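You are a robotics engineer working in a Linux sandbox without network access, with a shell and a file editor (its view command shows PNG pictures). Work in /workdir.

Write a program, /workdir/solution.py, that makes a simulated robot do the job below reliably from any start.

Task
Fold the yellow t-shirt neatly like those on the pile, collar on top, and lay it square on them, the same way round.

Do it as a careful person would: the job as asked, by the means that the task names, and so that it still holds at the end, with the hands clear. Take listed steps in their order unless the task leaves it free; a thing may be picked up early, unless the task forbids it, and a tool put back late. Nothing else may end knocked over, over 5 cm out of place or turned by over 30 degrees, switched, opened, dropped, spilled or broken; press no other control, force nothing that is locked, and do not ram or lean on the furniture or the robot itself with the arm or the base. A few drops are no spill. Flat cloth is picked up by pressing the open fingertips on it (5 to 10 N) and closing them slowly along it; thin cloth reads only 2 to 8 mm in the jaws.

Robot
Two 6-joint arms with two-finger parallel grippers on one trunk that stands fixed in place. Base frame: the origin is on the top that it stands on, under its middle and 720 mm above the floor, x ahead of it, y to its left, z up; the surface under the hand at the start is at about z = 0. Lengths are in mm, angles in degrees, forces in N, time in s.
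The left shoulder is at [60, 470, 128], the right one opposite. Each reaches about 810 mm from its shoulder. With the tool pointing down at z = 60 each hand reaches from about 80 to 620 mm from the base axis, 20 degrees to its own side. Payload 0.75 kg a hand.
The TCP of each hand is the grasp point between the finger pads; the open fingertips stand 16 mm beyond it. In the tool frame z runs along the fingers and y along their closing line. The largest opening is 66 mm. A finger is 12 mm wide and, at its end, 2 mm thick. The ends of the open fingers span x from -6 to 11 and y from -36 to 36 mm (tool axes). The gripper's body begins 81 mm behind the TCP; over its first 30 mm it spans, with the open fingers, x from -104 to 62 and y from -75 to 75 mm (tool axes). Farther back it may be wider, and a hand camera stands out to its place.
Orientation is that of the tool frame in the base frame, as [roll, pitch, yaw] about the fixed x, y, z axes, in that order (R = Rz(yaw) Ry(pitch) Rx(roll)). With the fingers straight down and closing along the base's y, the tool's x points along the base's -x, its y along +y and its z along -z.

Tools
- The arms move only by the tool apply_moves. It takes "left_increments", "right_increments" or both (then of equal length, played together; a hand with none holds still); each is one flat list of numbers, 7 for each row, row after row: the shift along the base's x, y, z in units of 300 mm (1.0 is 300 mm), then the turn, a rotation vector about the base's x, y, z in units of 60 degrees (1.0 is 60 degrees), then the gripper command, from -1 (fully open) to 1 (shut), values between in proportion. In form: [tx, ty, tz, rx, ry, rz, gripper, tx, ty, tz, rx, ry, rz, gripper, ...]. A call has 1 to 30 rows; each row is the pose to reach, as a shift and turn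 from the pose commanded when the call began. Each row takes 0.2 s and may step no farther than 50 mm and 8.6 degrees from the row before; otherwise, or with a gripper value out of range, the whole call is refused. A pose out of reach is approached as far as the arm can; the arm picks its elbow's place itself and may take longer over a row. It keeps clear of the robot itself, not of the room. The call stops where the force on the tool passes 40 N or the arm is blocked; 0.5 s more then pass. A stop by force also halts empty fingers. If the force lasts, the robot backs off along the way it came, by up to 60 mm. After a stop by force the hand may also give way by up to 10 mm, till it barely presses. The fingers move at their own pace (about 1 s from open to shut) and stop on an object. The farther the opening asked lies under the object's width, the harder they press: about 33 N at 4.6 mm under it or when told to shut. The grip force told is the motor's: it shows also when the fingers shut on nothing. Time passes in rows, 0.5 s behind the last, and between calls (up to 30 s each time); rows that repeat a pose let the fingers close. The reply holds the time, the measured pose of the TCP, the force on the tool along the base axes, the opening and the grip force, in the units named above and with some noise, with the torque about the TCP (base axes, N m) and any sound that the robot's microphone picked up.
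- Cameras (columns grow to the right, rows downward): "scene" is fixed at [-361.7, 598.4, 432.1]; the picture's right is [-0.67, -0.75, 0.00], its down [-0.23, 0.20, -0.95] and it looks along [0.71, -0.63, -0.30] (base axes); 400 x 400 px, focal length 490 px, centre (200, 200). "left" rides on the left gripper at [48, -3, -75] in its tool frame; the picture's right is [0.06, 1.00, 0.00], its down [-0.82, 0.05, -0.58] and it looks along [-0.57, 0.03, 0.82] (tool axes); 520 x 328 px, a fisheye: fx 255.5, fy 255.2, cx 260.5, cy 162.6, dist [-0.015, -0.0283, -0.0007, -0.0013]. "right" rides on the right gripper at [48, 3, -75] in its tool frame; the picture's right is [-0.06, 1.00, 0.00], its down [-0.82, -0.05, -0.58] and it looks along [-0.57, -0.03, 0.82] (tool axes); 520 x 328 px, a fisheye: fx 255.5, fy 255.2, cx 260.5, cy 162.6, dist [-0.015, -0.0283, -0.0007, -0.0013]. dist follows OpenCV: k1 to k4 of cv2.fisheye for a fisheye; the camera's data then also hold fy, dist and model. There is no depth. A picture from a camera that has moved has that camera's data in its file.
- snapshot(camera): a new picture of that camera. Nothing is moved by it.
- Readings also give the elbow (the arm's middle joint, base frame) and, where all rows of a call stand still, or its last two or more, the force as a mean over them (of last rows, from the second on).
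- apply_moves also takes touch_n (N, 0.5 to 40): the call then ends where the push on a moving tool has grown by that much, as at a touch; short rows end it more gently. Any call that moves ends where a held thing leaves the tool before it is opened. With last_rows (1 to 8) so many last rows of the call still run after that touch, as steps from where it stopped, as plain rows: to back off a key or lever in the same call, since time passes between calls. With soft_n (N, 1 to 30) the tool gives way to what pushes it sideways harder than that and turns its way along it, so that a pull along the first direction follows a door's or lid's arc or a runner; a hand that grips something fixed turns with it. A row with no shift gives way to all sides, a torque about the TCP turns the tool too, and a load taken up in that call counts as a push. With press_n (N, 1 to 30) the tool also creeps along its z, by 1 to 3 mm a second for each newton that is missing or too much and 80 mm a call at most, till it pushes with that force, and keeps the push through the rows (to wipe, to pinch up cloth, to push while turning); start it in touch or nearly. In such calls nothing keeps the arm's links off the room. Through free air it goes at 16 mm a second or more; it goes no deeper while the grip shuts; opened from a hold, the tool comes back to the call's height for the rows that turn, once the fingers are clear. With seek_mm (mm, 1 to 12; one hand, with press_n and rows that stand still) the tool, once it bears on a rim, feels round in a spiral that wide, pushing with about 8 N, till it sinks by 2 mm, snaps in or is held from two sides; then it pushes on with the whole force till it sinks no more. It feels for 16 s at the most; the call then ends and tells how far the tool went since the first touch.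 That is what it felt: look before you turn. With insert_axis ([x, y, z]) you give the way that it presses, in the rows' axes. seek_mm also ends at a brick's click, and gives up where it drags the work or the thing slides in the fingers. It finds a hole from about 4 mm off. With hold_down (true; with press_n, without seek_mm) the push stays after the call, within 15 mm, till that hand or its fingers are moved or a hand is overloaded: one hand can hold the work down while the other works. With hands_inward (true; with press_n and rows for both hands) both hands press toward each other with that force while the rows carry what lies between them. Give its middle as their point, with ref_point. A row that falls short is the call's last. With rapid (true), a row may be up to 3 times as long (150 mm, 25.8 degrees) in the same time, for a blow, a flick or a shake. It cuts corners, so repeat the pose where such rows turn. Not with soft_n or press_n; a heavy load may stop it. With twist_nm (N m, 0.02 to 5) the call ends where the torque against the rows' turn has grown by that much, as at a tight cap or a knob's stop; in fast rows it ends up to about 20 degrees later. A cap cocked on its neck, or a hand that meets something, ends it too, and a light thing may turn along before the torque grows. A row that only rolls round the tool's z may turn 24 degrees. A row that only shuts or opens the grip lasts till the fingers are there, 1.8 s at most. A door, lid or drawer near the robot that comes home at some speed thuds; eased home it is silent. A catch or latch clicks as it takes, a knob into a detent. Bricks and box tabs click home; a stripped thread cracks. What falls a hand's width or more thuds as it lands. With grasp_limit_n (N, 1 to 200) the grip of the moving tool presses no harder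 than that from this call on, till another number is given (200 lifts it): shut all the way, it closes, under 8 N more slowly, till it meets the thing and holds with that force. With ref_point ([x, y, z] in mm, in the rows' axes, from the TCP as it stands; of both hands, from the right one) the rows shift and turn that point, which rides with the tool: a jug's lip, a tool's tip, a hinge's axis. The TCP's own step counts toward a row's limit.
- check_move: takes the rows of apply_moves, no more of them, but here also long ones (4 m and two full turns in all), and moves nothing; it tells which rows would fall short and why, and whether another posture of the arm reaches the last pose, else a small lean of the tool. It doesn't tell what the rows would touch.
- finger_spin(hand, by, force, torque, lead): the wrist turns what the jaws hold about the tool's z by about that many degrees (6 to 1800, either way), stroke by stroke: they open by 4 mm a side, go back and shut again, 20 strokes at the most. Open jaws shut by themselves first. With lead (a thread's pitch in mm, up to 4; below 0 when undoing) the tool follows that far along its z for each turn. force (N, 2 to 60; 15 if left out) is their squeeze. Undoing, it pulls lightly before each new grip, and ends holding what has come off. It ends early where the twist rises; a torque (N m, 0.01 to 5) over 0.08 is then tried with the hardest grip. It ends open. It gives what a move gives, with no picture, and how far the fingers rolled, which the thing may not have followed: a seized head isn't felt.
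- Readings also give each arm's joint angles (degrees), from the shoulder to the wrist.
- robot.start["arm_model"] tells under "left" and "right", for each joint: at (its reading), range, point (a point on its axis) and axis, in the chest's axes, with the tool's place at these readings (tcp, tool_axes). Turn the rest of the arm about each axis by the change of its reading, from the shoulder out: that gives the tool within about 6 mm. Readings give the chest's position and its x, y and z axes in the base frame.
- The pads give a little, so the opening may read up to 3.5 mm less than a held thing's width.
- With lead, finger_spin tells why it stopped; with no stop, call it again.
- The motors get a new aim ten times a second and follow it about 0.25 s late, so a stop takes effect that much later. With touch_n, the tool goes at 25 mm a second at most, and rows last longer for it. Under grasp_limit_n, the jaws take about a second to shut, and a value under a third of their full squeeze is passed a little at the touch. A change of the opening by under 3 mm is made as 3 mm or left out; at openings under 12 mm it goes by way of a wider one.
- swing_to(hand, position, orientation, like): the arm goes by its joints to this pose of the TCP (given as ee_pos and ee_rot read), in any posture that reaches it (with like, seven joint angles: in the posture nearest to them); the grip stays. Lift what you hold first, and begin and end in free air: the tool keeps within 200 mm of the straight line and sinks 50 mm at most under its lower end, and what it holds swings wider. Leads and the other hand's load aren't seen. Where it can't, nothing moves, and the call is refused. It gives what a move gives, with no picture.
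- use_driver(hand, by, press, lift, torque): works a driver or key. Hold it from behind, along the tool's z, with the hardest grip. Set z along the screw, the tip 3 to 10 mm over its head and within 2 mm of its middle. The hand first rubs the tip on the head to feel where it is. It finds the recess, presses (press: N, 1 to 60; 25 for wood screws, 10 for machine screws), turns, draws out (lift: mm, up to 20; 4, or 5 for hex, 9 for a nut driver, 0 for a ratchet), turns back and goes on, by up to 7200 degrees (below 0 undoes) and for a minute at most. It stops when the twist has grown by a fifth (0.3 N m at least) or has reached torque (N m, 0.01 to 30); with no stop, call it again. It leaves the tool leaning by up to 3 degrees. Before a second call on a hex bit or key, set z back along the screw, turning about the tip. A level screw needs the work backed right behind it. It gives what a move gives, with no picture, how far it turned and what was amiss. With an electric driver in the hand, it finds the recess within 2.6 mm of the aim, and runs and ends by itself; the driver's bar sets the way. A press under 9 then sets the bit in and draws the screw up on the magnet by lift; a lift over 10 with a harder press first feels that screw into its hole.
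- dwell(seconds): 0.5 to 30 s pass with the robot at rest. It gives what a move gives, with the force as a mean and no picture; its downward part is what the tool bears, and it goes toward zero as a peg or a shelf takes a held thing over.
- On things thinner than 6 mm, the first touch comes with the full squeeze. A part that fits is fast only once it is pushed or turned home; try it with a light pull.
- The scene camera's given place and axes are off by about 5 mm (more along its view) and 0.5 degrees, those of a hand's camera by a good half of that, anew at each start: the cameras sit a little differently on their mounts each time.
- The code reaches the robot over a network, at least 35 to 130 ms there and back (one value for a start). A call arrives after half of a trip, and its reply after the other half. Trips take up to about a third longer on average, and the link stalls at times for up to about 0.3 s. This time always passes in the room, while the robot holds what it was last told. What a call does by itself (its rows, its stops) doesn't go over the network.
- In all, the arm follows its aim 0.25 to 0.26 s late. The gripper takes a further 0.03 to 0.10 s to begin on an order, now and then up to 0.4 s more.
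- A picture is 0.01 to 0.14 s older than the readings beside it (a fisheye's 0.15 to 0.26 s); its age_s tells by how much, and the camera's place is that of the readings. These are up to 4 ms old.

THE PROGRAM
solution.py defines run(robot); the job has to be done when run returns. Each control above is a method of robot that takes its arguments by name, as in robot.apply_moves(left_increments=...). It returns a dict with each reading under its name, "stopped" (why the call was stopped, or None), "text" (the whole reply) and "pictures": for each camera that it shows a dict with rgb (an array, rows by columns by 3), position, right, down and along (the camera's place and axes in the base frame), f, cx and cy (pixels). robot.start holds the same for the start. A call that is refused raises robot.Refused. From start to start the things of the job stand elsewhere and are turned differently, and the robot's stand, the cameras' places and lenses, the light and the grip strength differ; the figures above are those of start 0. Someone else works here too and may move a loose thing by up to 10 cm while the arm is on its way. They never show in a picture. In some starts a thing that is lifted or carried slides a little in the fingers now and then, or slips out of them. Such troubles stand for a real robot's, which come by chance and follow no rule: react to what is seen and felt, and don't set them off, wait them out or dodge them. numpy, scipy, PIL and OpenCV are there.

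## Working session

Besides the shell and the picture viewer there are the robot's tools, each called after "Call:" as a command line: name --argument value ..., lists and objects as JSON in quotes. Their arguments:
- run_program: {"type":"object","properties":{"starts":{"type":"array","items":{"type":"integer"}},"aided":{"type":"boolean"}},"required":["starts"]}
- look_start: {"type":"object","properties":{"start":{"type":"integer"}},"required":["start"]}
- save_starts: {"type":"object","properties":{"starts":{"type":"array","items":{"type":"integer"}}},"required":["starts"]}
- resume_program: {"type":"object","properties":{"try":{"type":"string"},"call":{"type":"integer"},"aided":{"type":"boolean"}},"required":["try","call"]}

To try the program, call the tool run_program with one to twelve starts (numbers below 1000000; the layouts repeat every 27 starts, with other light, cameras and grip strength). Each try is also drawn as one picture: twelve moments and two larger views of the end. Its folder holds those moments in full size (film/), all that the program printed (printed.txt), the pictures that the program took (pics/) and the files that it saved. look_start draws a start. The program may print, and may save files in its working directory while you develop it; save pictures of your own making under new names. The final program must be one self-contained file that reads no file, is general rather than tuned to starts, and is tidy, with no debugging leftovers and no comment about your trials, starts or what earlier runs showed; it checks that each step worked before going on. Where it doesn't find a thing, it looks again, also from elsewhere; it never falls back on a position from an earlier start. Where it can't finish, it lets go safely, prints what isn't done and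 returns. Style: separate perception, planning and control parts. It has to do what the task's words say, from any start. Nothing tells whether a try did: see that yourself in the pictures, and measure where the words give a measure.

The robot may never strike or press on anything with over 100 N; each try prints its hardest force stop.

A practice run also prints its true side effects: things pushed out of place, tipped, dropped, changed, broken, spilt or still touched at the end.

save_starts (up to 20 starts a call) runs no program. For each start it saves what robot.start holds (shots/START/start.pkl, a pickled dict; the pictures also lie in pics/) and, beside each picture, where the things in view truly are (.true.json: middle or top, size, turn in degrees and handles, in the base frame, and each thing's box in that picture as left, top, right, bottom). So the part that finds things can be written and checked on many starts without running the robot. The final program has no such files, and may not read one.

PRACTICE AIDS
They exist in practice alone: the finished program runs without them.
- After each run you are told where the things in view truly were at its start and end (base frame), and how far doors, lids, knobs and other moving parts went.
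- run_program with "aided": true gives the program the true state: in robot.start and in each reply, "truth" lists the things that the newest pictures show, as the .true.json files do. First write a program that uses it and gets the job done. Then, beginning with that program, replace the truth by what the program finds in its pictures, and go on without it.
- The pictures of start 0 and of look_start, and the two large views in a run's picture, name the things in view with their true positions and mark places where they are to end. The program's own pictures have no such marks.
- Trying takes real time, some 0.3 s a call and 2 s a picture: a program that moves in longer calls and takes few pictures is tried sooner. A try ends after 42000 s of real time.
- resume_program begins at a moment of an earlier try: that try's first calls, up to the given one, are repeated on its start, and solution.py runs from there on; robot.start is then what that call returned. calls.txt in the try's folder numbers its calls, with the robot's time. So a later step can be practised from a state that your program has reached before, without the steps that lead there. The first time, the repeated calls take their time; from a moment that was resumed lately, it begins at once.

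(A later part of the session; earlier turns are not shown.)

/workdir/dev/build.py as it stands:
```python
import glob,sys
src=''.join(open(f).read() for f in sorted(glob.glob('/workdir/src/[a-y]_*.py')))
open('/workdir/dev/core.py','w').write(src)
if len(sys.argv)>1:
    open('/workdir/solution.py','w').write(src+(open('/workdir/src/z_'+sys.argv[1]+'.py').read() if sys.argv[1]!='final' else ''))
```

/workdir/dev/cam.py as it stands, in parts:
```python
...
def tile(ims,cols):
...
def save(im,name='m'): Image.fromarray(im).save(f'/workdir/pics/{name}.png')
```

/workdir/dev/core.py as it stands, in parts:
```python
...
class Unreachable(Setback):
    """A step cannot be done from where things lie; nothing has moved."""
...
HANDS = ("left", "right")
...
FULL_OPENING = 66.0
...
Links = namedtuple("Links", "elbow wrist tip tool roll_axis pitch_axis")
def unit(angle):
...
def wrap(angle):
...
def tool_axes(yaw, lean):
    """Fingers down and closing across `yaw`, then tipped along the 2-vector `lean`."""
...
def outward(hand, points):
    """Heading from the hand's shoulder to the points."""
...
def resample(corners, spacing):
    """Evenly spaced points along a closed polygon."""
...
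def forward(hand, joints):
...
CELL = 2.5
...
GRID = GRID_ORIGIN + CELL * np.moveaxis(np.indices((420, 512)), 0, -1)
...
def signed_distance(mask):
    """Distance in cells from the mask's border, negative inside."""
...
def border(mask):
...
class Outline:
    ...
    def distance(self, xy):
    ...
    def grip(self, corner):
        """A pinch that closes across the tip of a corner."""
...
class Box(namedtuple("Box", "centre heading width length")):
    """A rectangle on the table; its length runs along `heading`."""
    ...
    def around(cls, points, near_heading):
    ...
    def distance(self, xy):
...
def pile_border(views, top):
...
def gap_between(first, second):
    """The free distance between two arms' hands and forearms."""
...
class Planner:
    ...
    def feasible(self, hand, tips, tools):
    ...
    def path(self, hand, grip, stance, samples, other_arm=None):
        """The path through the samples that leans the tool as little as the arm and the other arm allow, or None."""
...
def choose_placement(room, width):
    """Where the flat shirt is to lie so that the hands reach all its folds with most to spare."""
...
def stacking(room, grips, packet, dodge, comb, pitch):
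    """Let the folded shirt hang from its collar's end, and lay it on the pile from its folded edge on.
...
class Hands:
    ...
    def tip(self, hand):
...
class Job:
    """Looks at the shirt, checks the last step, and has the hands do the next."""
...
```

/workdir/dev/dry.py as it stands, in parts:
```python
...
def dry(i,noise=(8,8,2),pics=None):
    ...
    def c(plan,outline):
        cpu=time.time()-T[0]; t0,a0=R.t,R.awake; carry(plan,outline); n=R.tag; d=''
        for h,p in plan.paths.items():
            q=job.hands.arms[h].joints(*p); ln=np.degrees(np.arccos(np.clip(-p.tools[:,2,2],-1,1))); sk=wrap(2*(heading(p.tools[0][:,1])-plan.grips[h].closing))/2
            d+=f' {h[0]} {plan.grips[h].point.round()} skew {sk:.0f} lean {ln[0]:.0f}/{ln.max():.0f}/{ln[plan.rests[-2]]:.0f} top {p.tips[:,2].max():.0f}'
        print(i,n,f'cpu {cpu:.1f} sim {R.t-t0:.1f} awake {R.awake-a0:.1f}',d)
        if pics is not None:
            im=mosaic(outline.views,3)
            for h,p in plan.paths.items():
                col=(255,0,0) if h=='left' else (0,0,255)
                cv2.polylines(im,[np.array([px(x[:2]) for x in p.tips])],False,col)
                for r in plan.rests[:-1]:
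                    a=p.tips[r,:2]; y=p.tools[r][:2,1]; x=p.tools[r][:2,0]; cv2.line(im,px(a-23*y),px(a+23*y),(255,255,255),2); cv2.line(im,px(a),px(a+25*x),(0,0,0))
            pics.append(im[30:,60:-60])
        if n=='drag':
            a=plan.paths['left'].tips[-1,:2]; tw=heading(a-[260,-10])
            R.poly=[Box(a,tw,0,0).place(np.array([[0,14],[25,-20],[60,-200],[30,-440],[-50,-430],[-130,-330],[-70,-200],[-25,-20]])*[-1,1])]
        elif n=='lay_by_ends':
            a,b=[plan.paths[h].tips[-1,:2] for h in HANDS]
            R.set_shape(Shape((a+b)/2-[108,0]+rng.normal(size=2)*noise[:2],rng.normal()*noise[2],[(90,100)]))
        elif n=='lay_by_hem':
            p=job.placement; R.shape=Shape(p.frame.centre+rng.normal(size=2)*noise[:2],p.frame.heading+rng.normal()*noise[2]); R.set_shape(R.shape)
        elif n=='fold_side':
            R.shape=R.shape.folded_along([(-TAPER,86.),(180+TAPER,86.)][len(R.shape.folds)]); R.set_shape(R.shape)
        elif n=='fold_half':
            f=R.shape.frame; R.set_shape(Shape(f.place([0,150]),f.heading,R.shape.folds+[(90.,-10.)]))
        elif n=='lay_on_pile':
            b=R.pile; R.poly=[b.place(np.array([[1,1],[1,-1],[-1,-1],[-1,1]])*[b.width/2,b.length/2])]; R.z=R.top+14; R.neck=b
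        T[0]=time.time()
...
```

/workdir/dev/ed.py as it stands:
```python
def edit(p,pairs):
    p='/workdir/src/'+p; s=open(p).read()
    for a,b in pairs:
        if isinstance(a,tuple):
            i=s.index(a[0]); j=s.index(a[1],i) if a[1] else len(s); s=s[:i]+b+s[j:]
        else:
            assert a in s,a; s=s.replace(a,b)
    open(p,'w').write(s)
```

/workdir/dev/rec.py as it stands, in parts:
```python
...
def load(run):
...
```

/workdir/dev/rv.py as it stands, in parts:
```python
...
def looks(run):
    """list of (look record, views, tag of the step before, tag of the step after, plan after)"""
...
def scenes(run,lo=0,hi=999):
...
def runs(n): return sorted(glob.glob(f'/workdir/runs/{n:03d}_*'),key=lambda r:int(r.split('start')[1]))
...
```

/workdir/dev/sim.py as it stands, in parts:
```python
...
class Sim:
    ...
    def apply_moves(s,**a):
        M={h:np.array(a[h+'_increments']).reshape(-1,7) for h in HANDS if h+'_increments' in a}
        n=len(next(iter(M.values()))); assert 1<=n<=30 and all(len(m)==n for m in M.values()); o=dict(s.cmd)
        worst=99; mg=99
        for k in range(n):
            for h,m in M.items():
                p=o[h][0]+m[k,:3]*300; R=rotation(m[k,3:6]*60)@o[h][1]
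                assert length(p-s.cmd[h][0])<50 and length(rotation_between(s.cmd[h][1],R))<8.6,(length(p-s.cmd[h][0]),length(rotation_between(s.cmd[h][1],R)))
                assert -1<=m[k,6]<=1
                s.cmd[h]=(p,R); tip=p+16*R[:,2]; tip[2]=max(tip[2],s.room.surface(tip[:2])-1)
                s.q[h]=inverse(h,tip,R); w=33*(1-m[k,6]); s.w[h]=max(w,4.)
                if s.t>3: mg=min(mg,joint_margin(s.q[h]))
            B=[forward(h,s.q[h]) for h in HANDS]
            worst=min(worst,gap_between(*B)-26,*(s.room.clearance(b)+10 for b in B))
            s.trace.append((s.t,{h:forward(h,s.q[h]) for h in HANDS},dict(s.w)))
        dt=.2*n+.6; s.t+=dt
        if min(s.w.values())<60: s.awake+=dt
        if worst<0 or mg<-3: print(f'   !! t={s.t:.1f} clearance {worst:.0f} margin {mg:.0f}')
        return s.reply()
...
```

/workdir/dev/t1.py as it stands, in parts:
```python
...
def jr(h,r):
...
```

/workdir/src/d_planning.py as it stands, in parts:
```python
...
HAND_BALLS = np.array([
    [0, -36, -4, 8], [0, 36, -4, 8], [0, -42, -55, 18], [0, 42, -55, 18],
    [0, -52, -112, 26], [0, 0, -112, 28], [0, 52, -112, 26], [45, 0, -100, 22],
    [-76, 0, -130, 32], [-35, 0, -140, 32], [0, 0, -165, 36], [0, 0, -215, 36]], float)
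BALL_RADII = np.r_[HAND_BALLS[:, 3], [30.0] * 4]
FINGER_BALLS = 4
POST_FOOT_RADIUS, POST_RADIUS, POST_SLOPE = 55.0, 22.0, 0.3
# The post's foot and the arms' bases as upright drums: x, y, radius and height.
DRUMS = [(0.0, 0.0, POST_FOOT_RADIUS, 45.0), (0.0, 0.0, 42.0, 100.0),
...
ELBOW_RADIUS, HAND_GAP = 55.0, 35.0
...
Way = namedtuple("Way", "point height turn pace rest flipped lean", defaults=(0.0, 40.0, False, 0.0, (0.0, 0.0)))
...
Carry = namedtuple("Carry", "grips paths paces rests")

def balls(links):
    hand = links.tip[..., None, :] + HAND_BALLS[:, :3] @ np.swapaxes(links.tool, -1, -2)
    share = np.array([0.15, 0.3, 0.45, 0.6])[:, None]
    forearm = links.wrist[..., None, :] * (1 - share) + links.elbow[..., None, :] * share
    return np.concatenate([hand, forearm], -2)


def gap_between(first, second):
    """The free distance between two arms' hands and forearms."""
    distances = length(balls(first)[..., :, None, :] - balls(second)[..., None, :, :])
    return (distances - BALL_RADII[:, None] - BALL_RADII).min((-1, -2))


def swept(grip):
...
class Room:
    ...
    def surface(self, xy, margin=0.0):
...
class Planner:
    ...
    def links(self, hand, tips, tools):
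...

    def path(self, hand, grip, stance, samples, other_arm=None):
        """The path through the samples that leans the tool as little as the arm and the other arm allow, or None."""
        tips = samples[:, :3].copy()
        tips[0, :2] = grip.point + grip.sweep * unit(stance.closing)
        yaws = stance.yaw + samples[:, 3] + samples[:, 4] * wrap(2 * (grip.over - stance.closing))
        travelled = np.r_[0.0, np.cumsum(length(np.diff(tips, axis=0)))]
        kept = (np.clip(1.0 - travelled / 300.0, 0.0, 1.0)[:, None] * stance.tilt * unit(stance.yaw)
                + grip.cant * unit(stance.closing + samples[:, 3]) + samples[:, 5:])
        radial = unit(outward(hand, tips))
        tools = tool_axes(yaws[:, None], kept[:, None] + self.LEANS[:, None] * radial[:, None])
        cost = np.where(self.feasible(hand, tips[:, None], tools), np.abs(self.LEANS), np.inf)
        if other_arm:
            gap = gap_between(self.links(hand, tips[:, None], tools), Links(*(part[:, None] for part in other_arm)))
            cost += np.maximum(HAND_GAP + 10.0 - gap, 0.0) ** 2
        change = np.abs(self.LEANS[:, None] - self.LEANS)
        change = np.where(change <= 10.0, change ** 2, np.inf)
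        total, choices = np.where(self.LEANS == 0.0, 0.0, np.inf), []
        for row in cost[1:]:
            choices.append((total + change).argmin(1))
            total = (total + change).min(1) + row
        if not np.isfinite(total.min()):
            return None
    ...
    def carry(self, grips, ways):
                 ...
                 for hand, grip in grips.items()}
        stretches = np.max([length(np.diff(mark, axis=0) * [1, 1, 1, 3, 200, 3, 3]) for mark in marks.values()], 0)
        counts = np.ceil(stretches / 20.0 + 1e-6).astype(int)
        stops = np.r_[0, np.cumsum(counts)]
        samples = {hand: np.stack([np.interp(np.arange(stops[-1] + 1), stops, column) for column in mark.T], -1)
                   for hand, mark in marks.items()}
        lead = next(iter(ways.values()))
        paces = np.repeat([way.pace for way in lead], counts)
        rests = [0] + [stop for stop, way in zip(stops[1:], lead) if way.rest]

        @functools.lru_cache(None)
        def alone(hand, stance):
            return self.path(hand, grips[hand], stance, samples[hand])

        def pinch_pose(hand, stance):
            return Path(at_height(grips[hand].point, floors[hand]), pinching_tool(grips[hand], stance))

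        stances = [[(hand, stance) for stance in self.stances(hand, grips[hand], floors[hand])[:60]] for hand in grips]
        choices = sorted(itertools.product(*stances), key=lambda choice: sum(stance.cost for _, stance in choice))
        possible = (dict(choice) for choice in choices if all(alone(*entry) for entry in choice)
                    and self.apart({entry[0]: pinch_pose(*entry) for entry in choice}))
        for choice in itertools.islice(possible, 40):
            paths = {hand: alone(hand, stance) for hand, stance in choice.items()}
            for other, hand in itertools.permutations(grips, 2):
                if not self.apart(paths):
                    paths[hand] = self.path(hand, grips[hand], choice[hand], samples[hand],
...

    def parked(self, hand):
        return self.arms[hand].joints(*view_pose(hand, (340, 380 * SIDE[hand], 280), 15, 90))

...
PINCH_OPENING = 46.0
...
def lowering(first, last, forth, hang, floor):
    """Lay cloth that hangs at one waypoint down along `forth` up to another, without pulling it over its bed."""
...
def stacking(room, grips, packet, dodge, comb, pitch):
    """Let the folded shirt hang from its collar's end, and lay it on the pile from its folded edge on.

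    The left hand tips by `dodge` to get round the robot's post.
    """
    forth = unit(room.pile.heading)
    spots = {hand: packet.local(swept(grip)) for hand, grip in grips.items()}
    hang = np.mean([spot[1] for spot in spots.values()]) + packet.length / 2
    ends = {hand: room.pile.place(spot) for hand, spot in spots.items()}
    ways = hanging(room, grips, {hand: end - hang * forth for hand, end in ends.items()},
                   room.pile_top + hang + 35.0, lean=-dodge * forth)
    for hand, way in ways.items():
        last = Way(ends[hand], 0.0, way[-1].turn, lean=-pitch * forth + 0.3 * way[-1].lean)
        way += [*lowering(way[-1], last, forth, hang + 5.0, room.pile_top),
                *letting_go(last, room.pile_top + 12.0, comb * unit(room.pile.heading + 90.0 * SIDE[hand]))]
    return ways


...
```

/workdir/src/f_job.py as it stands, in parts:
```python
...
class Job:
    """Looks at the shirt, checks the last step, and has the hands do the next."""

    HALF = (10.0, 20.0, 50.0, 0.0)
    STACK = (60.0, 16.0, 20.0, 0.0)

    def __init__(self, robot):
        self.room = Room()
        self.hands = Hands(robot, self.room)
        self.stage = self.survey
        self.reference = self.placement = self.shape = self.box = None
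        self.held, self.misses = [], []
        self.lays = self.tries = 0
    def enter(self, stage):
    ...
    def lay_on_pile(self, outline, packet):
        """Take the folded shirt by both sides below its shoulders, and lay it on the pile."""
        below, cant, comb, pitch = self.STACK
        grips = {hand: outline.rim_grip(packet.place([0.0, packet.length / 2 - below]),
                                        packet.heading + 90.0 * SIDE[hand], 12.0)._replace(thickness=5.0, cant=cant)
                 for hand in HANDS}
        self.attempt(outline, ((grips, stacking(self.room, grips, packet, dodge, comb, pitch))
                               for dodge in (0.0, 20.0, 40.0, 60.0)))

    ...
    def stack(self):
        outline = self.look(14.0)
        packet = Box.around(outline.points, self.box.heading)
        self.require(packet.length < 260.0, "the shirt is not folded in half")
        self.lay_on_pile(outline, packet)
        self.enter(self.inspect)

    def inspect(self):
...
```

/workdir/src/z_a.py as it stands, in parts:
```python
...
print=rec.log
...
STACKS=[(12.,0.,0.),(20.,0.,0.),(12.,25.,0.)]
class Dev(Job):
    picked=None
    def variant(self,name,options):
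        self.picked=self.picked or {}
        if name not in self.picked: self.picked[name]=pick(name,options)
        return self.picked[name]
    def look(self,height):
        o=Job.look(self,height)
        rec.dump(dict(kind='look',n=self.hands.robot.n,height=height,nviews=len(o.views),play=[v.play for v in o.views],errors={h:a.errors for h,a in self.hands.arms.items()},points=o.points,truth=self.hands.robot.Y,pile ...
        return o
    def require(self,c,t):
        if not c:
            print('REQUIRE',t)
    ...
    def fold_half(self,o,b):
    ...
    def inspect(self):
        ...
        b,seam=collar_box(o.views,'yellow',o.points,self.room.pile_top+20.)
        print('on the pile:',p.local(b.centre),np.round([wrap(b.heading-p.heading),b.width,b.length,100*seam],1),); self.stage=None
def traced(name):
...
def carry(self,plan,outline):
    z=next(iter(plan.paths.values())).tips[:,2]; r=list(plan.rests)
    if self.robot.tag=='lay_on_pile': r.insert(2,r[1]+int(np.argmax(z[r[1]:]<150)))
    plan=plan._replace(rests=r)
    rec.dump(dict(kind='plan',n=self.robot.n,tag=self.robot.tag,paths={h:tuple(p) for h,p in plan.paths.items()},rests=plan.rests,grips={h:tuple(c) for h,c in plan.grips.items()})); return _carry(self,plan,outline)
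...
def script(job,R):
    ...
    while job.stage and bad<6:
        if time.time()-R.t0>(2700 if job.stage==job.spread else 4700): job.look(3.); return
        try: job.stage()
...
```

View /workdir/pics/a.png

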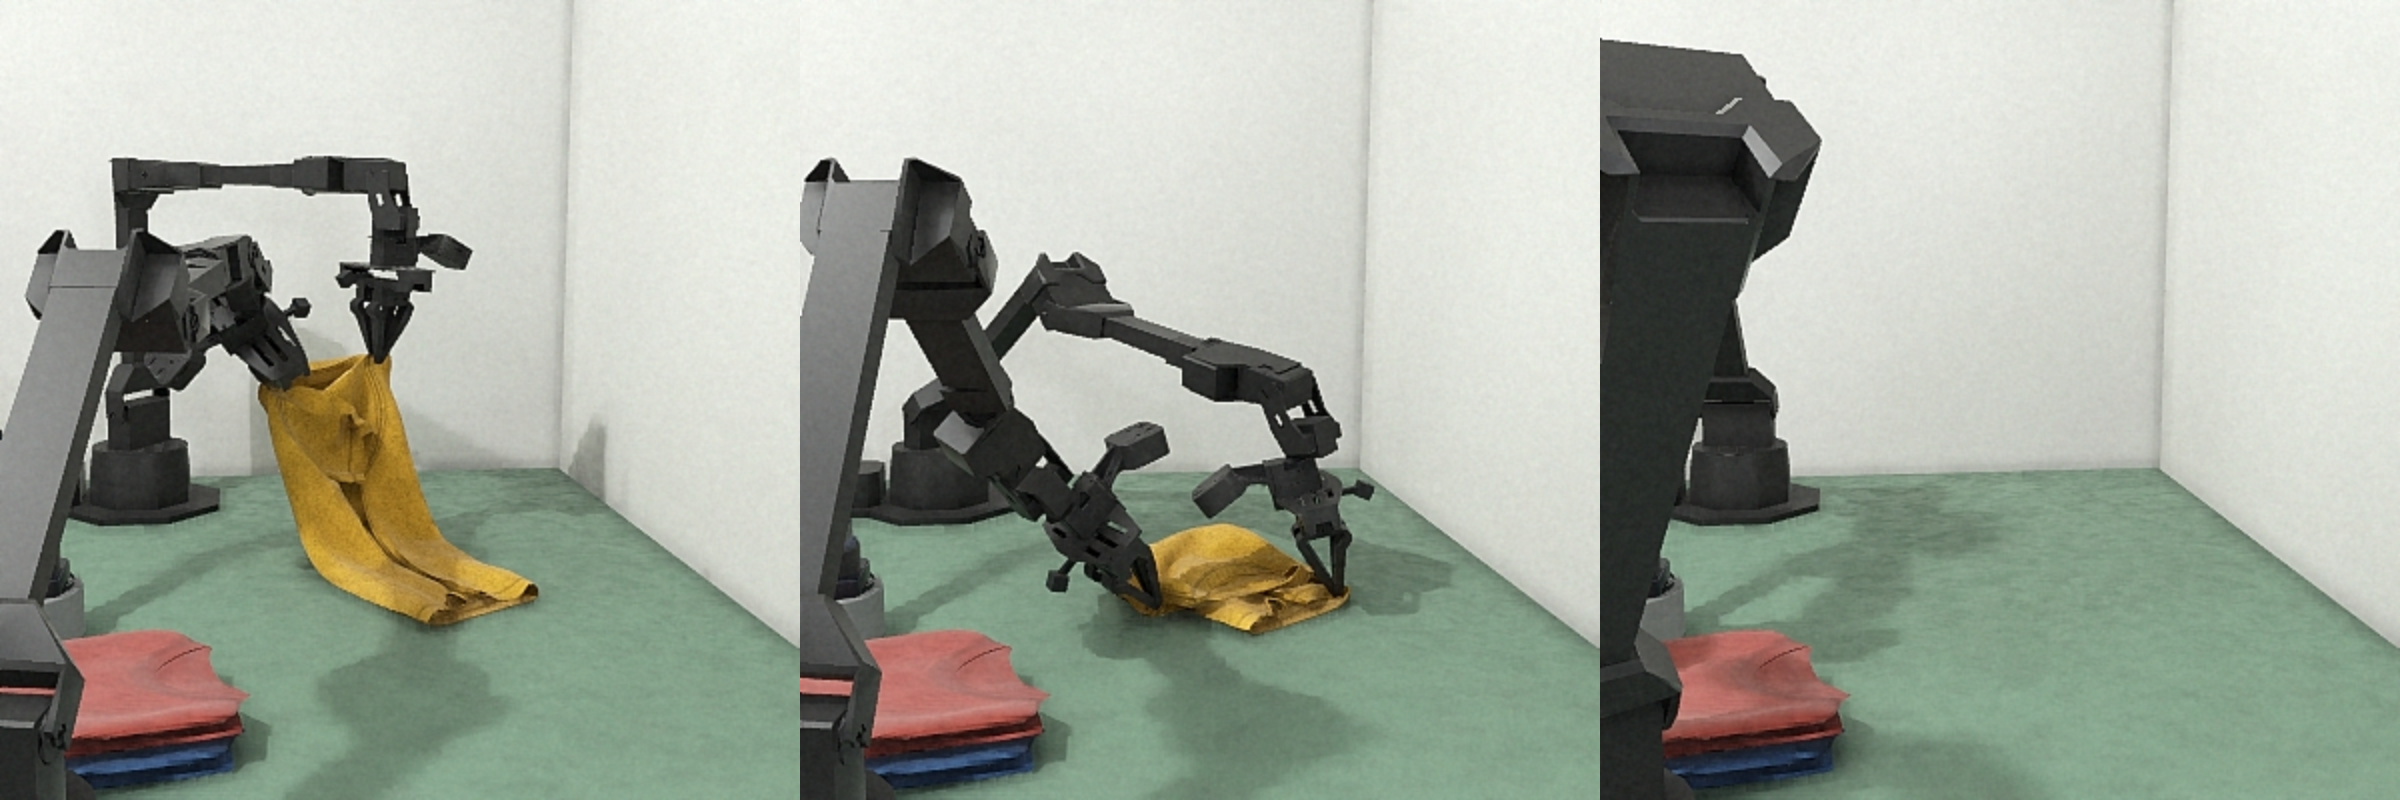

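```bash
cd /workdir; cat > /tmp/g.py <<'E'
import sys; sys.path.insert(0,'/workdir/dev')
from rv import *
out={}; ok=[]
for r in sorted(glob.glob('/workdir/runs/0*')):
    try: L=rec.load(r)
    except Exception: continue
    for e in L:
        if isinstance(e,dict) and e.get('kind')=='call' and e['name']=='apply_moves':
            R=e['reply']; g=round(float(gap_between(*[forward(h,jr(h,R)) for h in HANDS])))
            if 'other arm' in R['text']: out.setdefault(r[-11:],[]).append(g)
            elif g<33 and '018_start0' not in r: ok.append(g)
print({k:(min(v),max(v)) for k,v in out.items()},sorted(ok)[:40])
for r in runs(20)+runs(21)+runs(22):
    print(r[-11:],[(k['before'][:9],int(k['truth']['top_z'])) for k in looks(r) if k['before'] in('fold_side','fold_half','lay_on_pile','start','lay_by_hem')][-5:])
ims=[]
for r,ns in(('021_start10',(30,34)),('022_start22',(26,30,34)),('020_start6',(229,233,237,274))):
    ims+=[s[2][130:400,:] for s in scenes('/workdir/runs/'+r) if s[0] in ns]
save(tile([cv2.resize(i,None,fx=1.5,fy=1.5) for i in ims],3),'a')
E
python3 /tmp/g.py
```

```text
{'/018_start0': (-15, 4), '/018_start2': (25, 28), '018_start22': (2, 11), '/018_start3': (15, 28)} [3, 3, 3, 15, 16, 20, 21, 21, 21, 21, 23, 23, 24, 25, 25, 25, 26, 26, 26, 26, 26, 27, 27, 27, 27, 28, 28, 28, 28, 28, 28, 28, 29, 29, 30, 31, 31, 31, 32]
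/020_start0 [('lay_by_he', 33), ('fold_side', 39), ('fold_side', 39), ('fold_half', 67), ('lay_on_pi', 94)]
/020_start1 [('fold_half', 44), ('fold_half', 44), ('fold_half', 44), ('fold_half', 44), ('fold_half', 44)]
/020_start2 [('lay_by_he', 24), ('fold_side', 35), ('fold_side', 35), ('fold_half', 63), ('lay_on_pi', 83)]
/020_start3 [('fold_half', 56), ('fold_half', 56), ('fold_half', 56), ('fold_half', 56), ('fold_half', 56)]
/020_start4 [('fold_side', 38), ('fold_side', 36), ('fold_side', 36), ('fold_half', 69), ('lay_on_pi', 86)]
/020_start5 [('start', 65)]
/020_start6 [('lay_by_he', 28), ('fold_side', 35), ('fold_side', 39), ('fold_half', 52), ('lay_on_pi', 77)]
020_start10 [('lay_by_he', 23), ('fold_side', 28), ('fold_side', 31), ('fold_half', 40), ('lay_on_pi', 80)]
020_start15 [('fold_side', 39), ('fold_side', 33), ('fold_half', 31), ('fold_half', 49), ('lay_on_pi', 77)]
020_start17 [('lay_by_he', 20), ('fold_side', 29), ('fold_side', 40), ('fold_half', 51), ('lay_on_pi', 78)]
020_start21 [('lay_by_he', 27), ('fold_side', 29), ('fold_side', 37), ('fold_half', 53), ('lay_on_pi', 99)]
020_start22 [('lay_on_pi', 47), ('lay_on_pi', 47), ('lay_on_pi', 47), ('lay_on_pi', 47), ('lay_on_pi', 47)]
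021_start10 [('start', 31), ('fold_half', 49), ('lay_on_pi', 117)]
022_start22 [('start', 40), ('fold_half', 54), ('lay_on_pi', 119)]
```

View /workdir/pics/a.png

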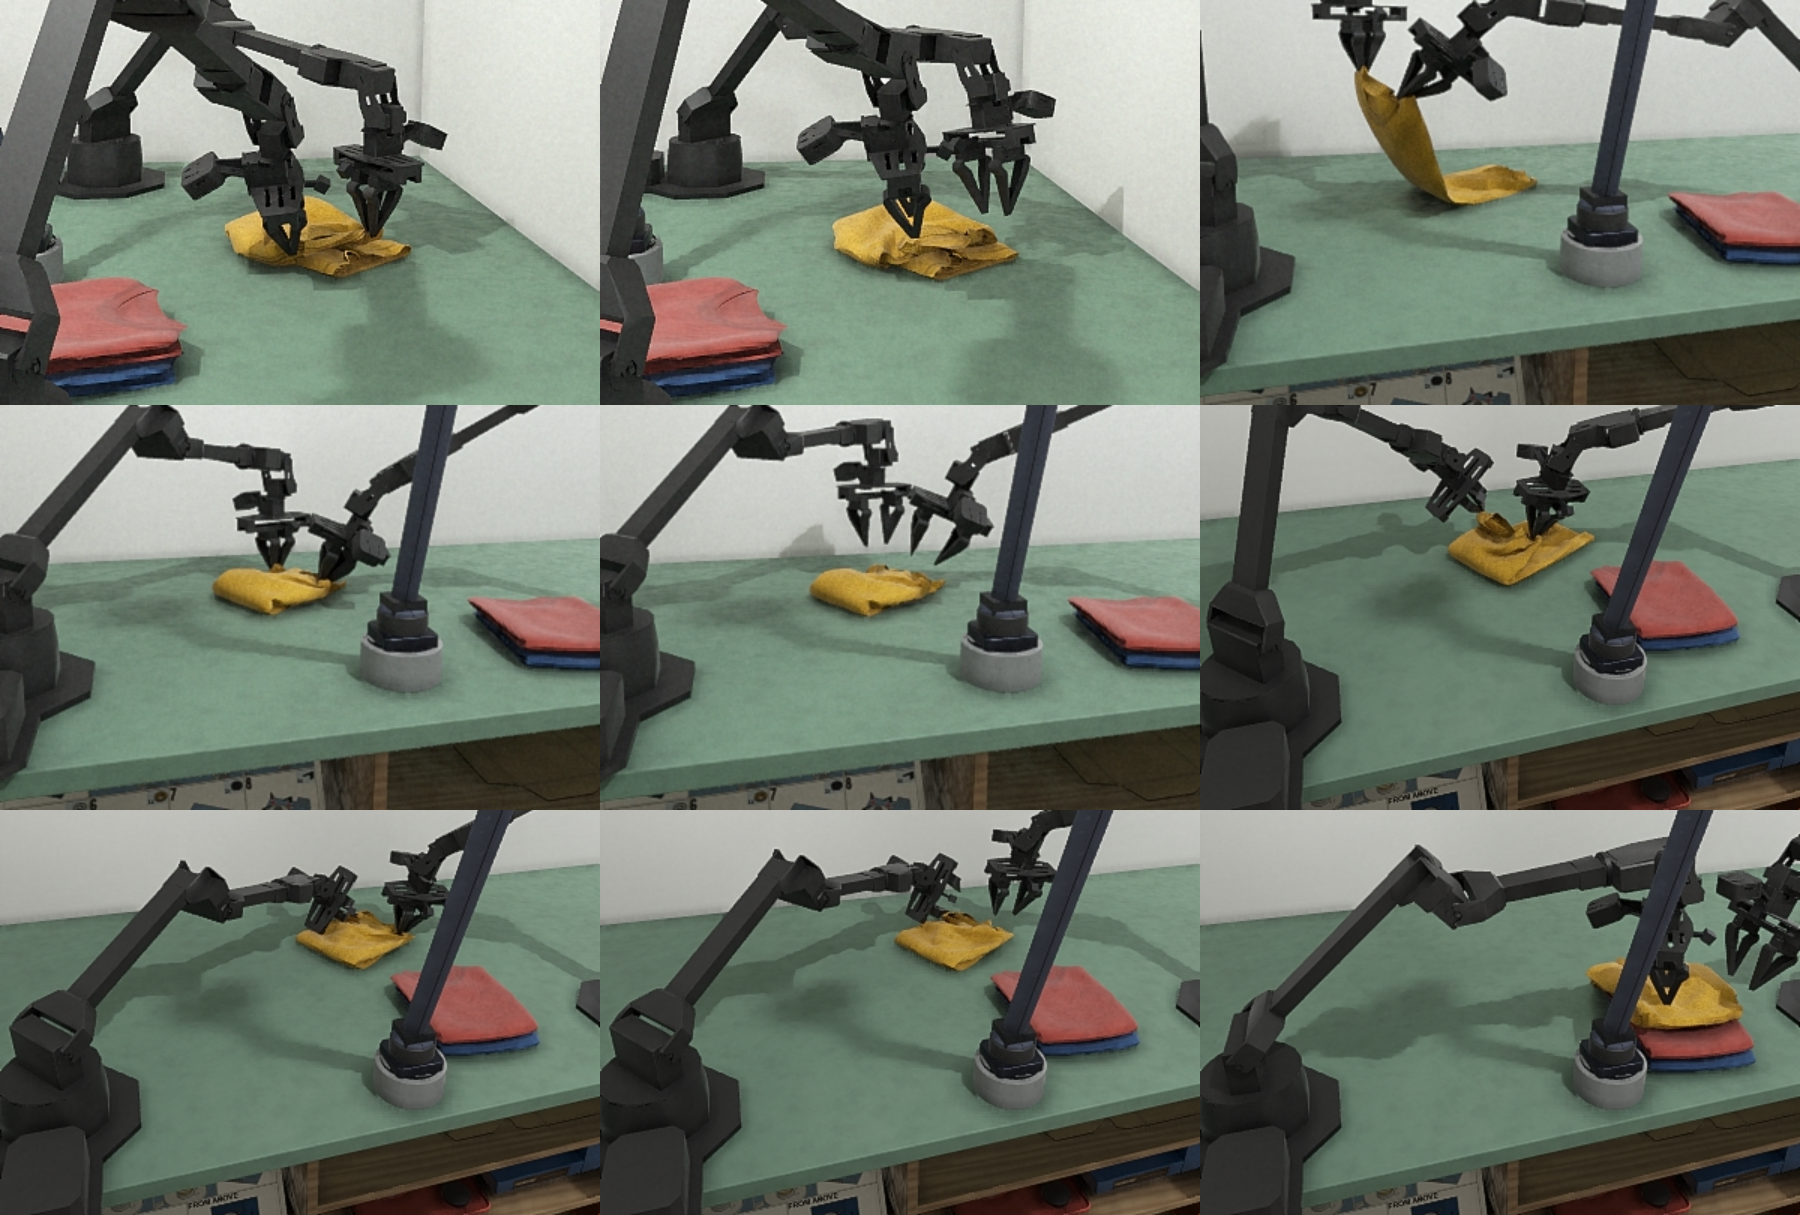

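```bash
cd /workdir/dev; cat > /tmp/e1.py <<'E'
import sys; sys.path.insert(0,'/workdir/dev')
from ed import edit
edit('d_planning.py',[
("FINGER_BALLS = 4\n","FINGER_BALLS = 4\nSHUT_HAND_BALLS = HAND_BALLS * ([[1.0, 0.35, 1.0, 1.0]] * FINGER_BALLS + [[1.0] * 4] * (len(HAND_BALLS) - FINGER_BALLS))\n"),
("""def balls(links):
    hand = links.tip[..., None, :] + HAND_BALLS[:, :3] @""","""def balls(links, shut=False):
    hand = links.tip[..., None, :] + (SHUT_HAND_BALLS if shut else HAND_BALLS)[:, :3] @"""),
("def gap_between(first, second):","def gap_between(first, second, shut=False):"),
("balls(first)[..., :, None, :] - balls(second)[","balls(first, shut)[..., :, None, :] - balls(second, shut)["),
("""            gap = gap_between(self.links(hand, tips[:, None], tools), Links(*(part[:, None] for part in other_arm)))
            cost += np.maximum(HAND_GAP + 10.0 - gap, 0.0) ** 2""","""            gap = gap_between(self.links(hand, tips[:, None], tools), Links(*(part[:, None] for part in other_arm)), True)
            cost += np.maximum(HAND_GAP + 6.0 - gap, 0.0) ** 2"""),
(("        stances = [[(hand, stance)","    def parked("),'''        def together(choice):
            paths = {hand: alone(hand, stance) for hand, stance in choice.items()}
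            for other, hand in itertools.permutations(grips, 2):
                if not self.apart(paths, True):
                    paths[hand] = self.path(hand, grips[hand], choice[hand], samples[hand],
                                            self.links(other, *paths[other])) or paths[hand]
            return paths if self.apart(paths, True) else None

        stances = [[(hand, stance) for stance in self.stances(hand, grips[hand], floors[hand])[:60]] for hand in grips]
        choices = sorted(itertools.product(*stances), key=lambda choice: sum(stance.cost for _, stance in choice))
        possible = (dict(choice) for choice in choices if all(alone(*entry) for entry in choice)
                    and self.apart({entry[0]: pinch_pose(*entry) for entry in choice}))
        best, least = None, np.inf
        for choice in itertools.islice(possible, 40):
            cost = sum(stance.cost for stance in choice.values())
            if cost >= least:
                break
            paths = together(choice)
            if paths:
                cost += sum(max(np.degrees(np.arccos(-path.tools[rests[-2], 2, 2])) - 45.0, 0.0) for path in paths.values())
                if cost < least:
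                    best, least = Carry(grips, paths, paces, rests), cost
        if best is None:
            raise Unreachable("the hands cannot reach that far")
        return best

    def apart(self, paths, shut=False):
        return len(paths) < 2 or gap_between(*(self.links(hand, *paths[hand]) for hand in HANDS), shut).min() > HAND_GAP

'''),
("np.arccos(-path.tools[rests[-2], 2, 2])","np.arccos(min(-path.tools[rests[-2], 2, 2], 1.0))"),
])
edit('f_job.py',[("STACK = (60.0, 16.0,","STACK = (60.0, 20.0,")])
E
python3 /tmp/e1.py; python3 build.py; timeout 550 python3 /tmp/t7.py 0 2 3 4 5 6 10 14 15 17 21 22 | awk 'NR%3!=2'
```

```text
0 [ 156.9 -214.7   28.3] [376.  84.] 117.5
     l [478.  47.] skew -3 cam 118 lean 24/48/20 r [335. -21.] skew 0 cam 115 lean 20/14/20 0s
2 [ 172.  -217.4  -12.7] [384.  76.] 120.0
     l [488.  45.] skew -3 cam 121 lean 24/30/25 r [347. -31.] skew 0 cam 118 lean 20/11/20 0s
3 [ 145.8 -236.5   18.6] [376.  84.] 117.5
     l [478.  47.] skew -3 cam 118 lean 24/49/20 r [335. -21.] skew 0 cam 115 lean 20/13/20 0s
4 [ 141.2 -235.2    3. ] [376.  84.] 117.5
     l [478.  47.] skew -3 cam 118 lean 24/40/22 r [335. -21.] skew 0 cam 115 lean 20/5/20 0s
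5 [  56.  -176.   -11.8] [360.  60.] 110.0
     l [456.  12.] skew -4 cam 113 lean 29/28/21 r [305. -39.] skew 0 cam 109 lean 20/20/15 1s
6 [ 136.8 -155.5   -1.5] [376.  84.] 117.5
     l [478.  47.] skew -3 cam 118 lean 24/20/20 r [335. -21.] skew 0 cam 115 lean 20/20/20 0s
10 [  85.7 -204.9   16.8] [376.  84.] 117.5
     l [478.  47.] skew -25 cam 101 lean 34/40/20 r [335. -21.] skew 0 cam 115 lean 20/1/20 1s
14 [  -3.1 -177.6   -8.4] [304.  12.] 92.5
     l [381. -65.] skew -5 cam 95 lean 34/63/27 r [221. -65.] skew 0 cam -90 lean 20/20/20 4s
15 [ 178.1 -250.   -10.1] [384.  76.] 120.0
     l [488.  45.] skew -3 cam 121 lean 24/40/34 r [347. -31.] skew 0 cam 118 lean 20/5/20 0s
17 [  63.4 -222.2   -2.2] [376.  84.] 117.5
     l [478.  47.] skew -14 cam 109 lean 29/35/35 r [335. -21.] skew 0 cam 115 lean 20/16/5 1s
21 [  57.2 -251.4   -6.2] [360.  60.] 110.0
     l [456.  12.] skew -4 cam 113 lean 29/40/45 r [305. -39.] skew 20 cam 129 lean 20/11/14 2s
22 [  76.7 -261.9   -6.6] [376.  84.] 117.5
     l [478.  47.] skew -3 cam 118 lean 24/40/41 r [335. -21.] skew 20 cam 135 lean 20/7/15 2s
```

```bash
cd /workdir/dev; cat > /tmp/e1.py <<'E'
import sys; sys.path.insert(0,'/workdir/dev')
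from ed import edit
edit('d_planning.py',[
("""        last = Way(ends[hand], 0.0, way[-1].turn, lean=-pitch""","""        if room.surface(packet.centre):
            way[:-1] = lowering(way[-1], Way(swept(grips[hand]), 0.0), unit(packet.heading), hang, room.pile_top)[::-1]
        last = Way(ends[hand], 0.0, way[-1].turn, lean=-pitch"""),
])
edit('f_job.py',[
("""        self.lay_on_pile(outline, packet)
        self.enter(self.inspect)
""","""        self.room.pile = Box.around(pile_border(outline.views, self.room.pile_top), self.room.pile.heading)
        self.lay_on_pile(outline, packet)
        self.enter(self.inspect)
"""),
])
edit('z_a.py',[
(("HALVES=","class Dev"),"""HALVES=[(10.,20.,50.,0.),(3.,20.,50.,0.),(14.,28.,60.,0.),(10.,20.,35.,0.)]
STACKS=[(60.,20.,20.,0.),(45.,20.,40.,0.),(80.,20.,20.,-20.)]
"""),
("100*seam],1),); self.stage=None","""100*seam],1),); self.tries+=1
        if self.tries<2 and b.length<260 and b.width<235 and abs(wrap(b.heading-p.heading))<25: self.lay_on_pile(o,b)
        else: self.stage=None"""),
("    if self.robot.tag=='lay_on_pile': r.insert(2,r[1]+int(np.argmax(z[r[1]:]<150)))\n",""),
("else 4700","else 5000"),
])
E
python3 /tmp/e1.py; sed -i 's/f.place(\[0,150\])/f.place([0,95])/' dry.py; python3 build.py a; timeout 560 python3 dry.py 0 21 2>&1 | cut -c1-200
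```

```text
pile [ 156.9 -214.5   28.3  177.8  215.3] 41.0 placement (array([376.,  84.]), np.float64(117.5))
0 drag cpu 12.2 sim 15.9 awake 12.2  l [ 84. 219.] skew 0 lean 0/65/0 top 520
0 lay_by_ends cpu 2.7 sim 16.6 awake 11.2  l [560. 348.] skew 0 lean 0/0/0 top 340 r [329.  -4.] skew 0 lean 0/15/15 top 340
0 lay_by_hem cpu 2.7 sim 19.6 awake 14.2  l [277. 240.] skew 0 lean 0/40/35 top 425 r [284. -52.] skew 0 lean 0/90/0 top 425
 fold [-2.  86.9] [1, 1] shape [376.5  79.7] 118.3 [] 0.6
0 fold_side cpu 1.1 sim 14.0 awake 8.2  l [530. 276.] skew 0 lean 0/0/0 top 90 r [601. -29.] skew 0 lean 42/42/15 top 69
 fold [182.   89.7] [1, 1] shape [377.4  80.2] 118.2 [-2.  84.1] 0.5
0 fold_side cpu 1.1 sim 16.6 awake 8.0  l [130.  61.] skew -0 lean 0/0/0 top 90 r [ 344. -168.] skew 0 lean 0/0/0 top 68
VARIANT half (14.0, 28.0, 60.0, 0.0)
 strip [378.   77.9 118.2 185.  421.2]
0 fold_half cpu 1.5 sim 17.4 awake 11.4  l [345. 276.] skew 0 lean 0/25/10 top 205 r [231. 216.] skew 20 lean 42/48/23 top 205
VARIANT stack (80.0, 20.0, 20.0, -20.0)
 packet [388.   58.4 -61.7 183.2 217.4]
0 lay_on_pile cpu 1.3 sim 17.6 awake 12.2  l [470.  70.] skew -1 lean 21/44/31 top 213 r [332.  -4.] skew 0 lean 20/28/28 top 213
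on the pile: [0.7 0.6] [ -0.2 180.6 217.8  11.6]
 packet [ 157.6 -215.    28.4  180.6  217.8]
0 lay_on_pile cpu 3.1 sim 23.6 awake 12.2  l [ 146. -133.] skew 0 lean 20/43/31 top 214 r [ 220. -270.] skew 0 lean 20/28/28 top 214
on the pile: [0.7 0.6] [ -0.2 180.6 217.8  11.6]
0 total sim 348 awake 90
pile [  57.2 -251.4   -6.2  181.   220.6] 38.0 placement (array([360.,  60.]), np.float64(110.0))
21 drag cpu 11.1 sim 17.5 awake 12.0  l [147. 217.] skew 0 lean 0/65/0 top 520
21 lay_by_ends cpu 1.1 sim 18.8 awake 11.2  l [509. 387.] skew 0 lean 0/10/10 top 340 r [323.   6.] skew 0 lean 0/15/10 top 340
21 lay_by_hem cpu 4.0 sim 21.8 awake 14.0  l [260. 241.] skew 0 lean 0/40/40 top 425 r [242. -51.] skew 0 lean 0/85/0 top 425
 fold [-2.  88.5] [1, 1] shape [373.4  59.6] 108.4 [] 0.7
21 fold_side cpu 1.0 sim 13.8 awake 8.2  l [558. 225.] skew 0 lean 21/21/0 top 90 r [576. -86.] skew 0 lean 35/35/13 top 68
 fold [182.   92.9] [1, 1] shape [374.3  59.9] 108.4 [-2. 84.] 0.6
21 fold_side cpu 1.1 sim 16.2 awake 8.0  l [127.  82.] skew 0 lean 0/0/0 top 90 r [ 299. -179.] skew 0 lean 0/0/0 top 67
VARIANT half (10.0, 20.0, 35.0, 0.0)
 strip [374.5  57.6 108.4 184.1 422. ]
   !! t=236.5 clearance -6 margin 1
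   !! t=238.1 clearance -7 margin -1
21 fold_half cpu 1.2 sim 23.0 awake 11.6  l [382. 262.] skew 0 lean 7/30/30 top 205 r [246. 216.] skew 30 lean 42/50/35 top 205
VARIANT stack (60.0, 20.0, 20.0, 0.0)
 packet [381.   36.9 -71.5 183.2 216.8]
   !! t=272.5 clearance -5 margin 12
   !! t=273.9 clearance -7 margin 12
21 lay_on_pile cpu 2.8 sim 18.0 awake 12.4  l [472.  16.] skew -4 lean 29/45/45 top 230 r [321. -34.] skew 20 lean 20/24/14 top 230
on the pile: [0.2 0.3] [  0.6 183.3 224.4  12. ]
 packet [  57.6 -251.3   -5.9  183.3  224.4]
   !! t=318.5 clearance -5 margin 9
21 lay_on_pile cpu 3.2 sim 21.6 awake 12.6  l [ 117. -179.] skew -13 lean 24/41/39 top 237 r [ 101. -336.] skew 24 lean 40/40/13 top 237
on the pile: [0.2 0.3] [  0.6 183.3 224.4  12.1]
21 total sim 345 awake 90
```

```bash
cd /workdir/dev; cat > /tmp/e1.py <<'E'
import sys; sys.path.insert(0,'/workdir/dev')
from ed import edit
edit('d_planning.py',[
(("SHUT_HAND_BALLS = ","POST_FOOT_RADIUS, "),"BALL_TRAVEL = np.outer(np.sign(HAND_BALLS[:, 1]) * (np.arange(len(HAND_BALLS)) < FINGER_BALLS), [0.0, 0.5, 0.0])\n"),
("""def balls(links, shut=False):
    hand = links.tip[..., None, :] + (SHUT_HAND_BALLS if shut else HAND_BALLS)[:, :3] @""","""def balls(links, opening=FULL_OPENING):
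    places = HAND_BALLS[:, :3] + np.multiply.outer(opening - FULL_OPENING, BALL_TRAVEL)
    hand = links.tip[..., None, :] + places @"""),
("def gap_between(first, second, shut=False):","def gap_between(first, second, opening=FULL_OPENING):"),
("balls(first, shut)[..., :, None, :] - balls(second, shut)[","balls(first, opening)[..., :, None, :] - balls(second, opening)["),
("samples, other_arm=None):","samples, other_arm=None, openings=None):"),
("Links(*(part[:, None] for part in other_arm)), True)","Links(*(part[:, None] for part in other_arm)),\n                              openings[:, None])"),
("if way.rest]\n","if way.rest]\n        openings = np.where(np.arange(stops[-1] + 1) < rests[-2], 12.0, PINCH_OPENING)\n"),
("self.apart(paths, True)","self.apart(paths, openings)"),
("self.links(other, *paths[other])) or","self.links(other, *paths[other]), openings) or"),
("    def apart(self, paths, shut=False):","    def apart(self, paths, opening=FULL_OPENING):"),
("for hand in HANDS), shut).min()","for hand in HANDS), opening).min()"),
])
E
python3 /tmp/e1.py; sed -i 's/gap_between(\*B)-26/gap_between(*B,max(s.w.values()))-28/' sim.py; python3 build.py a; timeout 560 python3 /tmp/t7.py 0 5 10 14 17 21 22; python3 dry.py 21 2>&1 | cut -c1-200 | tail -11
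```

```text
0 [ 156.9 -214.7   28.3] [376.  84.] 117.5
     l [365. 277.] skew 0 cam 25 lean 7/2/15 r [233. 215.] skew 20 cam -135 lean 42/49/35 0s
     l [478.  47.] skew -3 cam 118 lean 24/48/20 r [335. -21.] skew 0 cam 115 lean 20/14/20 0s
5 [  56.  -176.   -11.8] [360.  60.] 110.0
     l [375. 253.] skew 0 cam 18 lean 7/2/20 r [236. 207.] skew 20 cam -142 lean 42/48/33 0s
     l [456.  12.] skew -4 cam 113 lean 29/28/21 r [305. -39.] skew 0 cam 109 lean 20/20/15 1s
10 [  85.7 -204.9   16.8] [376.  84.] 117.5
     l [365. 277.] skew 0 cam 25 lean 7/2/15 r [233. 215.] skew 20 cam -135 lean 42/49/35 0s
     l [478.  47.] skew -25 cam 101 lean 34/40/20 r [335. -21.] skew 0 cam 115 lean 20/1/20 1s
14 [  -3.1 -177.6   -8.4] [304.  12.] 92.5
     l [375. 191.] skew 0 cam -179 lean 0/0/23 r [230. 191.] skew 30 cam -149 lean 42/40/22 1s
     l [381. -65.] skew -5 cam 95 lean 34/63/27 r [221. -65.] skew 0 cam -90 lean 20/20/20 4s
17 [  63.4 -222.2   -2.2] [376.  84.] 117.5
     l [365. 277.] skew 0 cam 25 lean 7/2/15 r [233. 215.] skew 20 cam -135 lean 42/49/35 0s
     l [478.  47.] skew -14 cam 109 lean 29/35/35 r [335. -21.] skew 0 cam 115 lean 20/16/5 1s
21 [  57.2 -251.4   -6.2] [360.  60.] 110.0
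     l [375. 253.] skew 0 cam 18 lean 7/2/20 r [236. 207.] skew 20 cam -142 lean 42/48/33 0s
     l [456.  12.] skew -4 cam 113 lean 29/40/45 r [305. -39.] skew 20 cam 129 lean 20/11/14 2s
22 [  76.7 -261.9   -6.6] [376.  84.] 117.5
     l [365. 277.] skew 0 cam 25 lean 7/2/17 r [233. 215.] skew 20 cam -135 lean 42/49/35 0s
     l [478.  47.] skew -3 cam 118 lean 24/40/41 r [335. -21.] skew 20 cam 135 lean 20/7/15 2s
 packet [381.   36.9 -71.5 183.2 216.8]
SETBACK the hands cannot reach the shirt as it lies
 packet [381.   36.9 -71.5 183.2 216.8]
SETBACK the hands cannot reach the shirt as it lies
 packet [381.   36.9 -71.5 183.2 216.8]
SETBACK the hands cannot reach the shirt as it lies
 packet [381.1  36.4 -71.5 183.2 217.7]
SETBACK the hands cannot reach the shirt as it lies
 packet [381.   36.9 -71.5 183.2 216.8]
SETBACK the hands cannot reach the shirt as it lies
21 total sim 308 awake 65
```

```bash
cd /workdir/dev; cat > /tmp/e1.py <<'E'
import sys; sys.path.insert(0,'/workdir/dev')
from ed import edit
edit('f_job.py',[
("""stacking(self.room, grips, packet, dodge, comb, pitch))
                               for dodge in (0.0, 20.0, 40.0, 60.0)))""","""stacking(self.room, grips, packet, dodge, comb, pitch + more))
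                               for more, dodge in [(0.0, 0.0), (0.0, 20.0), (20.0, 0.0), (20.0, 20.0), (0.0, 40.0),
                                                   (40.0, 20.0), (20.0, 40.0), (20.0, 60.0)]))"""),
])
E
python3 /tmp/e1.py; python3 build.py a; rm -f ../locks/*; touch ../locks/stack_0 ../locks/stack_1; python3 dry.py 21 2>&1 | cut -c1-200 | tail -9; rm -f ../locks/*; cp -r ../src ../src_023
```

```text
 packet [381.1  36.4 -71.5 183.2 217.7]
SETBACK the hands cannot reach the shirt as it lies
 packet [381.   36.9 -71.5 183.2 216.8]
SETBACK the hands cannot reach the shirt as it lies
 packet [381.   36.9 -71.5 183.2 216.8]
SETBACK the hands cannot reach the shirt as it lies
 packet [381.   36.9 -71.5 183.2 216.8]
SETBACK the hands cannot reach the shirt as it lies
21 total sim 294 awake 65
```

```bash
cd /workdir/dev; cat > /tmp/t9.py <<'E'
import sys; sys.path.insert(0,'/workdir/dev')
from sim import *
import core
class O(Outline):
    def __init__(s,mask): s.mask=mask; s.field=CELL*signed_distance(mask); s.points=resample(border(mask),4.)
i=int(sys.argv[1]); R=Sim(i); job=Job(R); job.room.pile,job.room.pile_top,job.room.walls=R.pile,R.top,R.walls; f=choose_placement(job.room,180.).frame
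b=Box(np.array([381.,37]),-71.5,183,217); o=O(b.distance(GRID)<0); job.STACK=eval(sys.argv[2])
P=job.hands.planner; path=P.path; seen=set()
def dbg(hand,grip,stance,samples,other=None,op=None):
    r=path(hand,grip,stance,samples,other,op); key=(hand,round(samples[:,5:].max()),round(samples[:,5:].min()),other is None,r is None,round(stance.yaw/180))
    if key not in seen and len(seen)<22:
        seen.add(key); tips=samples[:,:3]; yaws=stance.yaw+samples[:,3]; kept=grip.cant*unit(stance.closing+samples[:,3])+samples[:,5:]
        tools=tool_axes(yaws[:,None],kept[:,None]+P.LEANS[:,None]*unit(outward(hand,tips))[:,None]); ok=P.feasible(hand,tips[:,None],tools)
        g=''
        if other is not None and r is not None: g=gap_between(P.links(hand,*r),other,op); g=(g.min().round(),int(g.argmin()))
        print(key,np.round(stance),'bad',[(int(k),tips[k].round()) for k in np.flatnonzero(~ok.any(1))][:2],len(tips),g)
    return r
P.path=dbg; job.hands.carry=lambda *a:print('ok')
try: job.lay_on_pile(o,b)
except Unreachable: print('no')
E
python3 /tmp/t9.py 21 "(60.,20.,20.,0.)" 2>&1 | cut -c1-200 | head -30
```

```text
('left', 0, 0, True, True, 1) [ 18. 198. 108. -21.] bad [] 59 
('left', 0, 0, True, False, 2) [ 18. 198. 288.  21.] bad [] 59 
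('right', 0, 0, True, True, 0) [  7.  18. -72.   0.] bad [(55, array([  97., -335.,   55.])), (56, array([  97., -335.,   73.]))] 59 
('right', 0, 0, True, True, 1) [  7.  18. 108.   0.] bad [(55, array([  97., -335.,   55.])), (56, array([  97., -335.,   73.]))] 59 
('left', 0, 0, True, True, 2) [ 25. 208. 298.  14.] bad [(39, array([ -47., -181.,  215.])), (40, array([ -49., -180.,  200.]))] 59 
('right', 0, 0, True, False, 0) [ 25.  38. -52.   0.] bad [] 59 
('right', 0, 0, False, False, 0) [ 25.  38. -52.   0.] bad [] 59 (np.float64(3.0), 53)
('left', 0, 0, False, False, 2) [ 18. 198. 288.  21.] bad [] 59 (np.float64(36.0), 53)
ok
```

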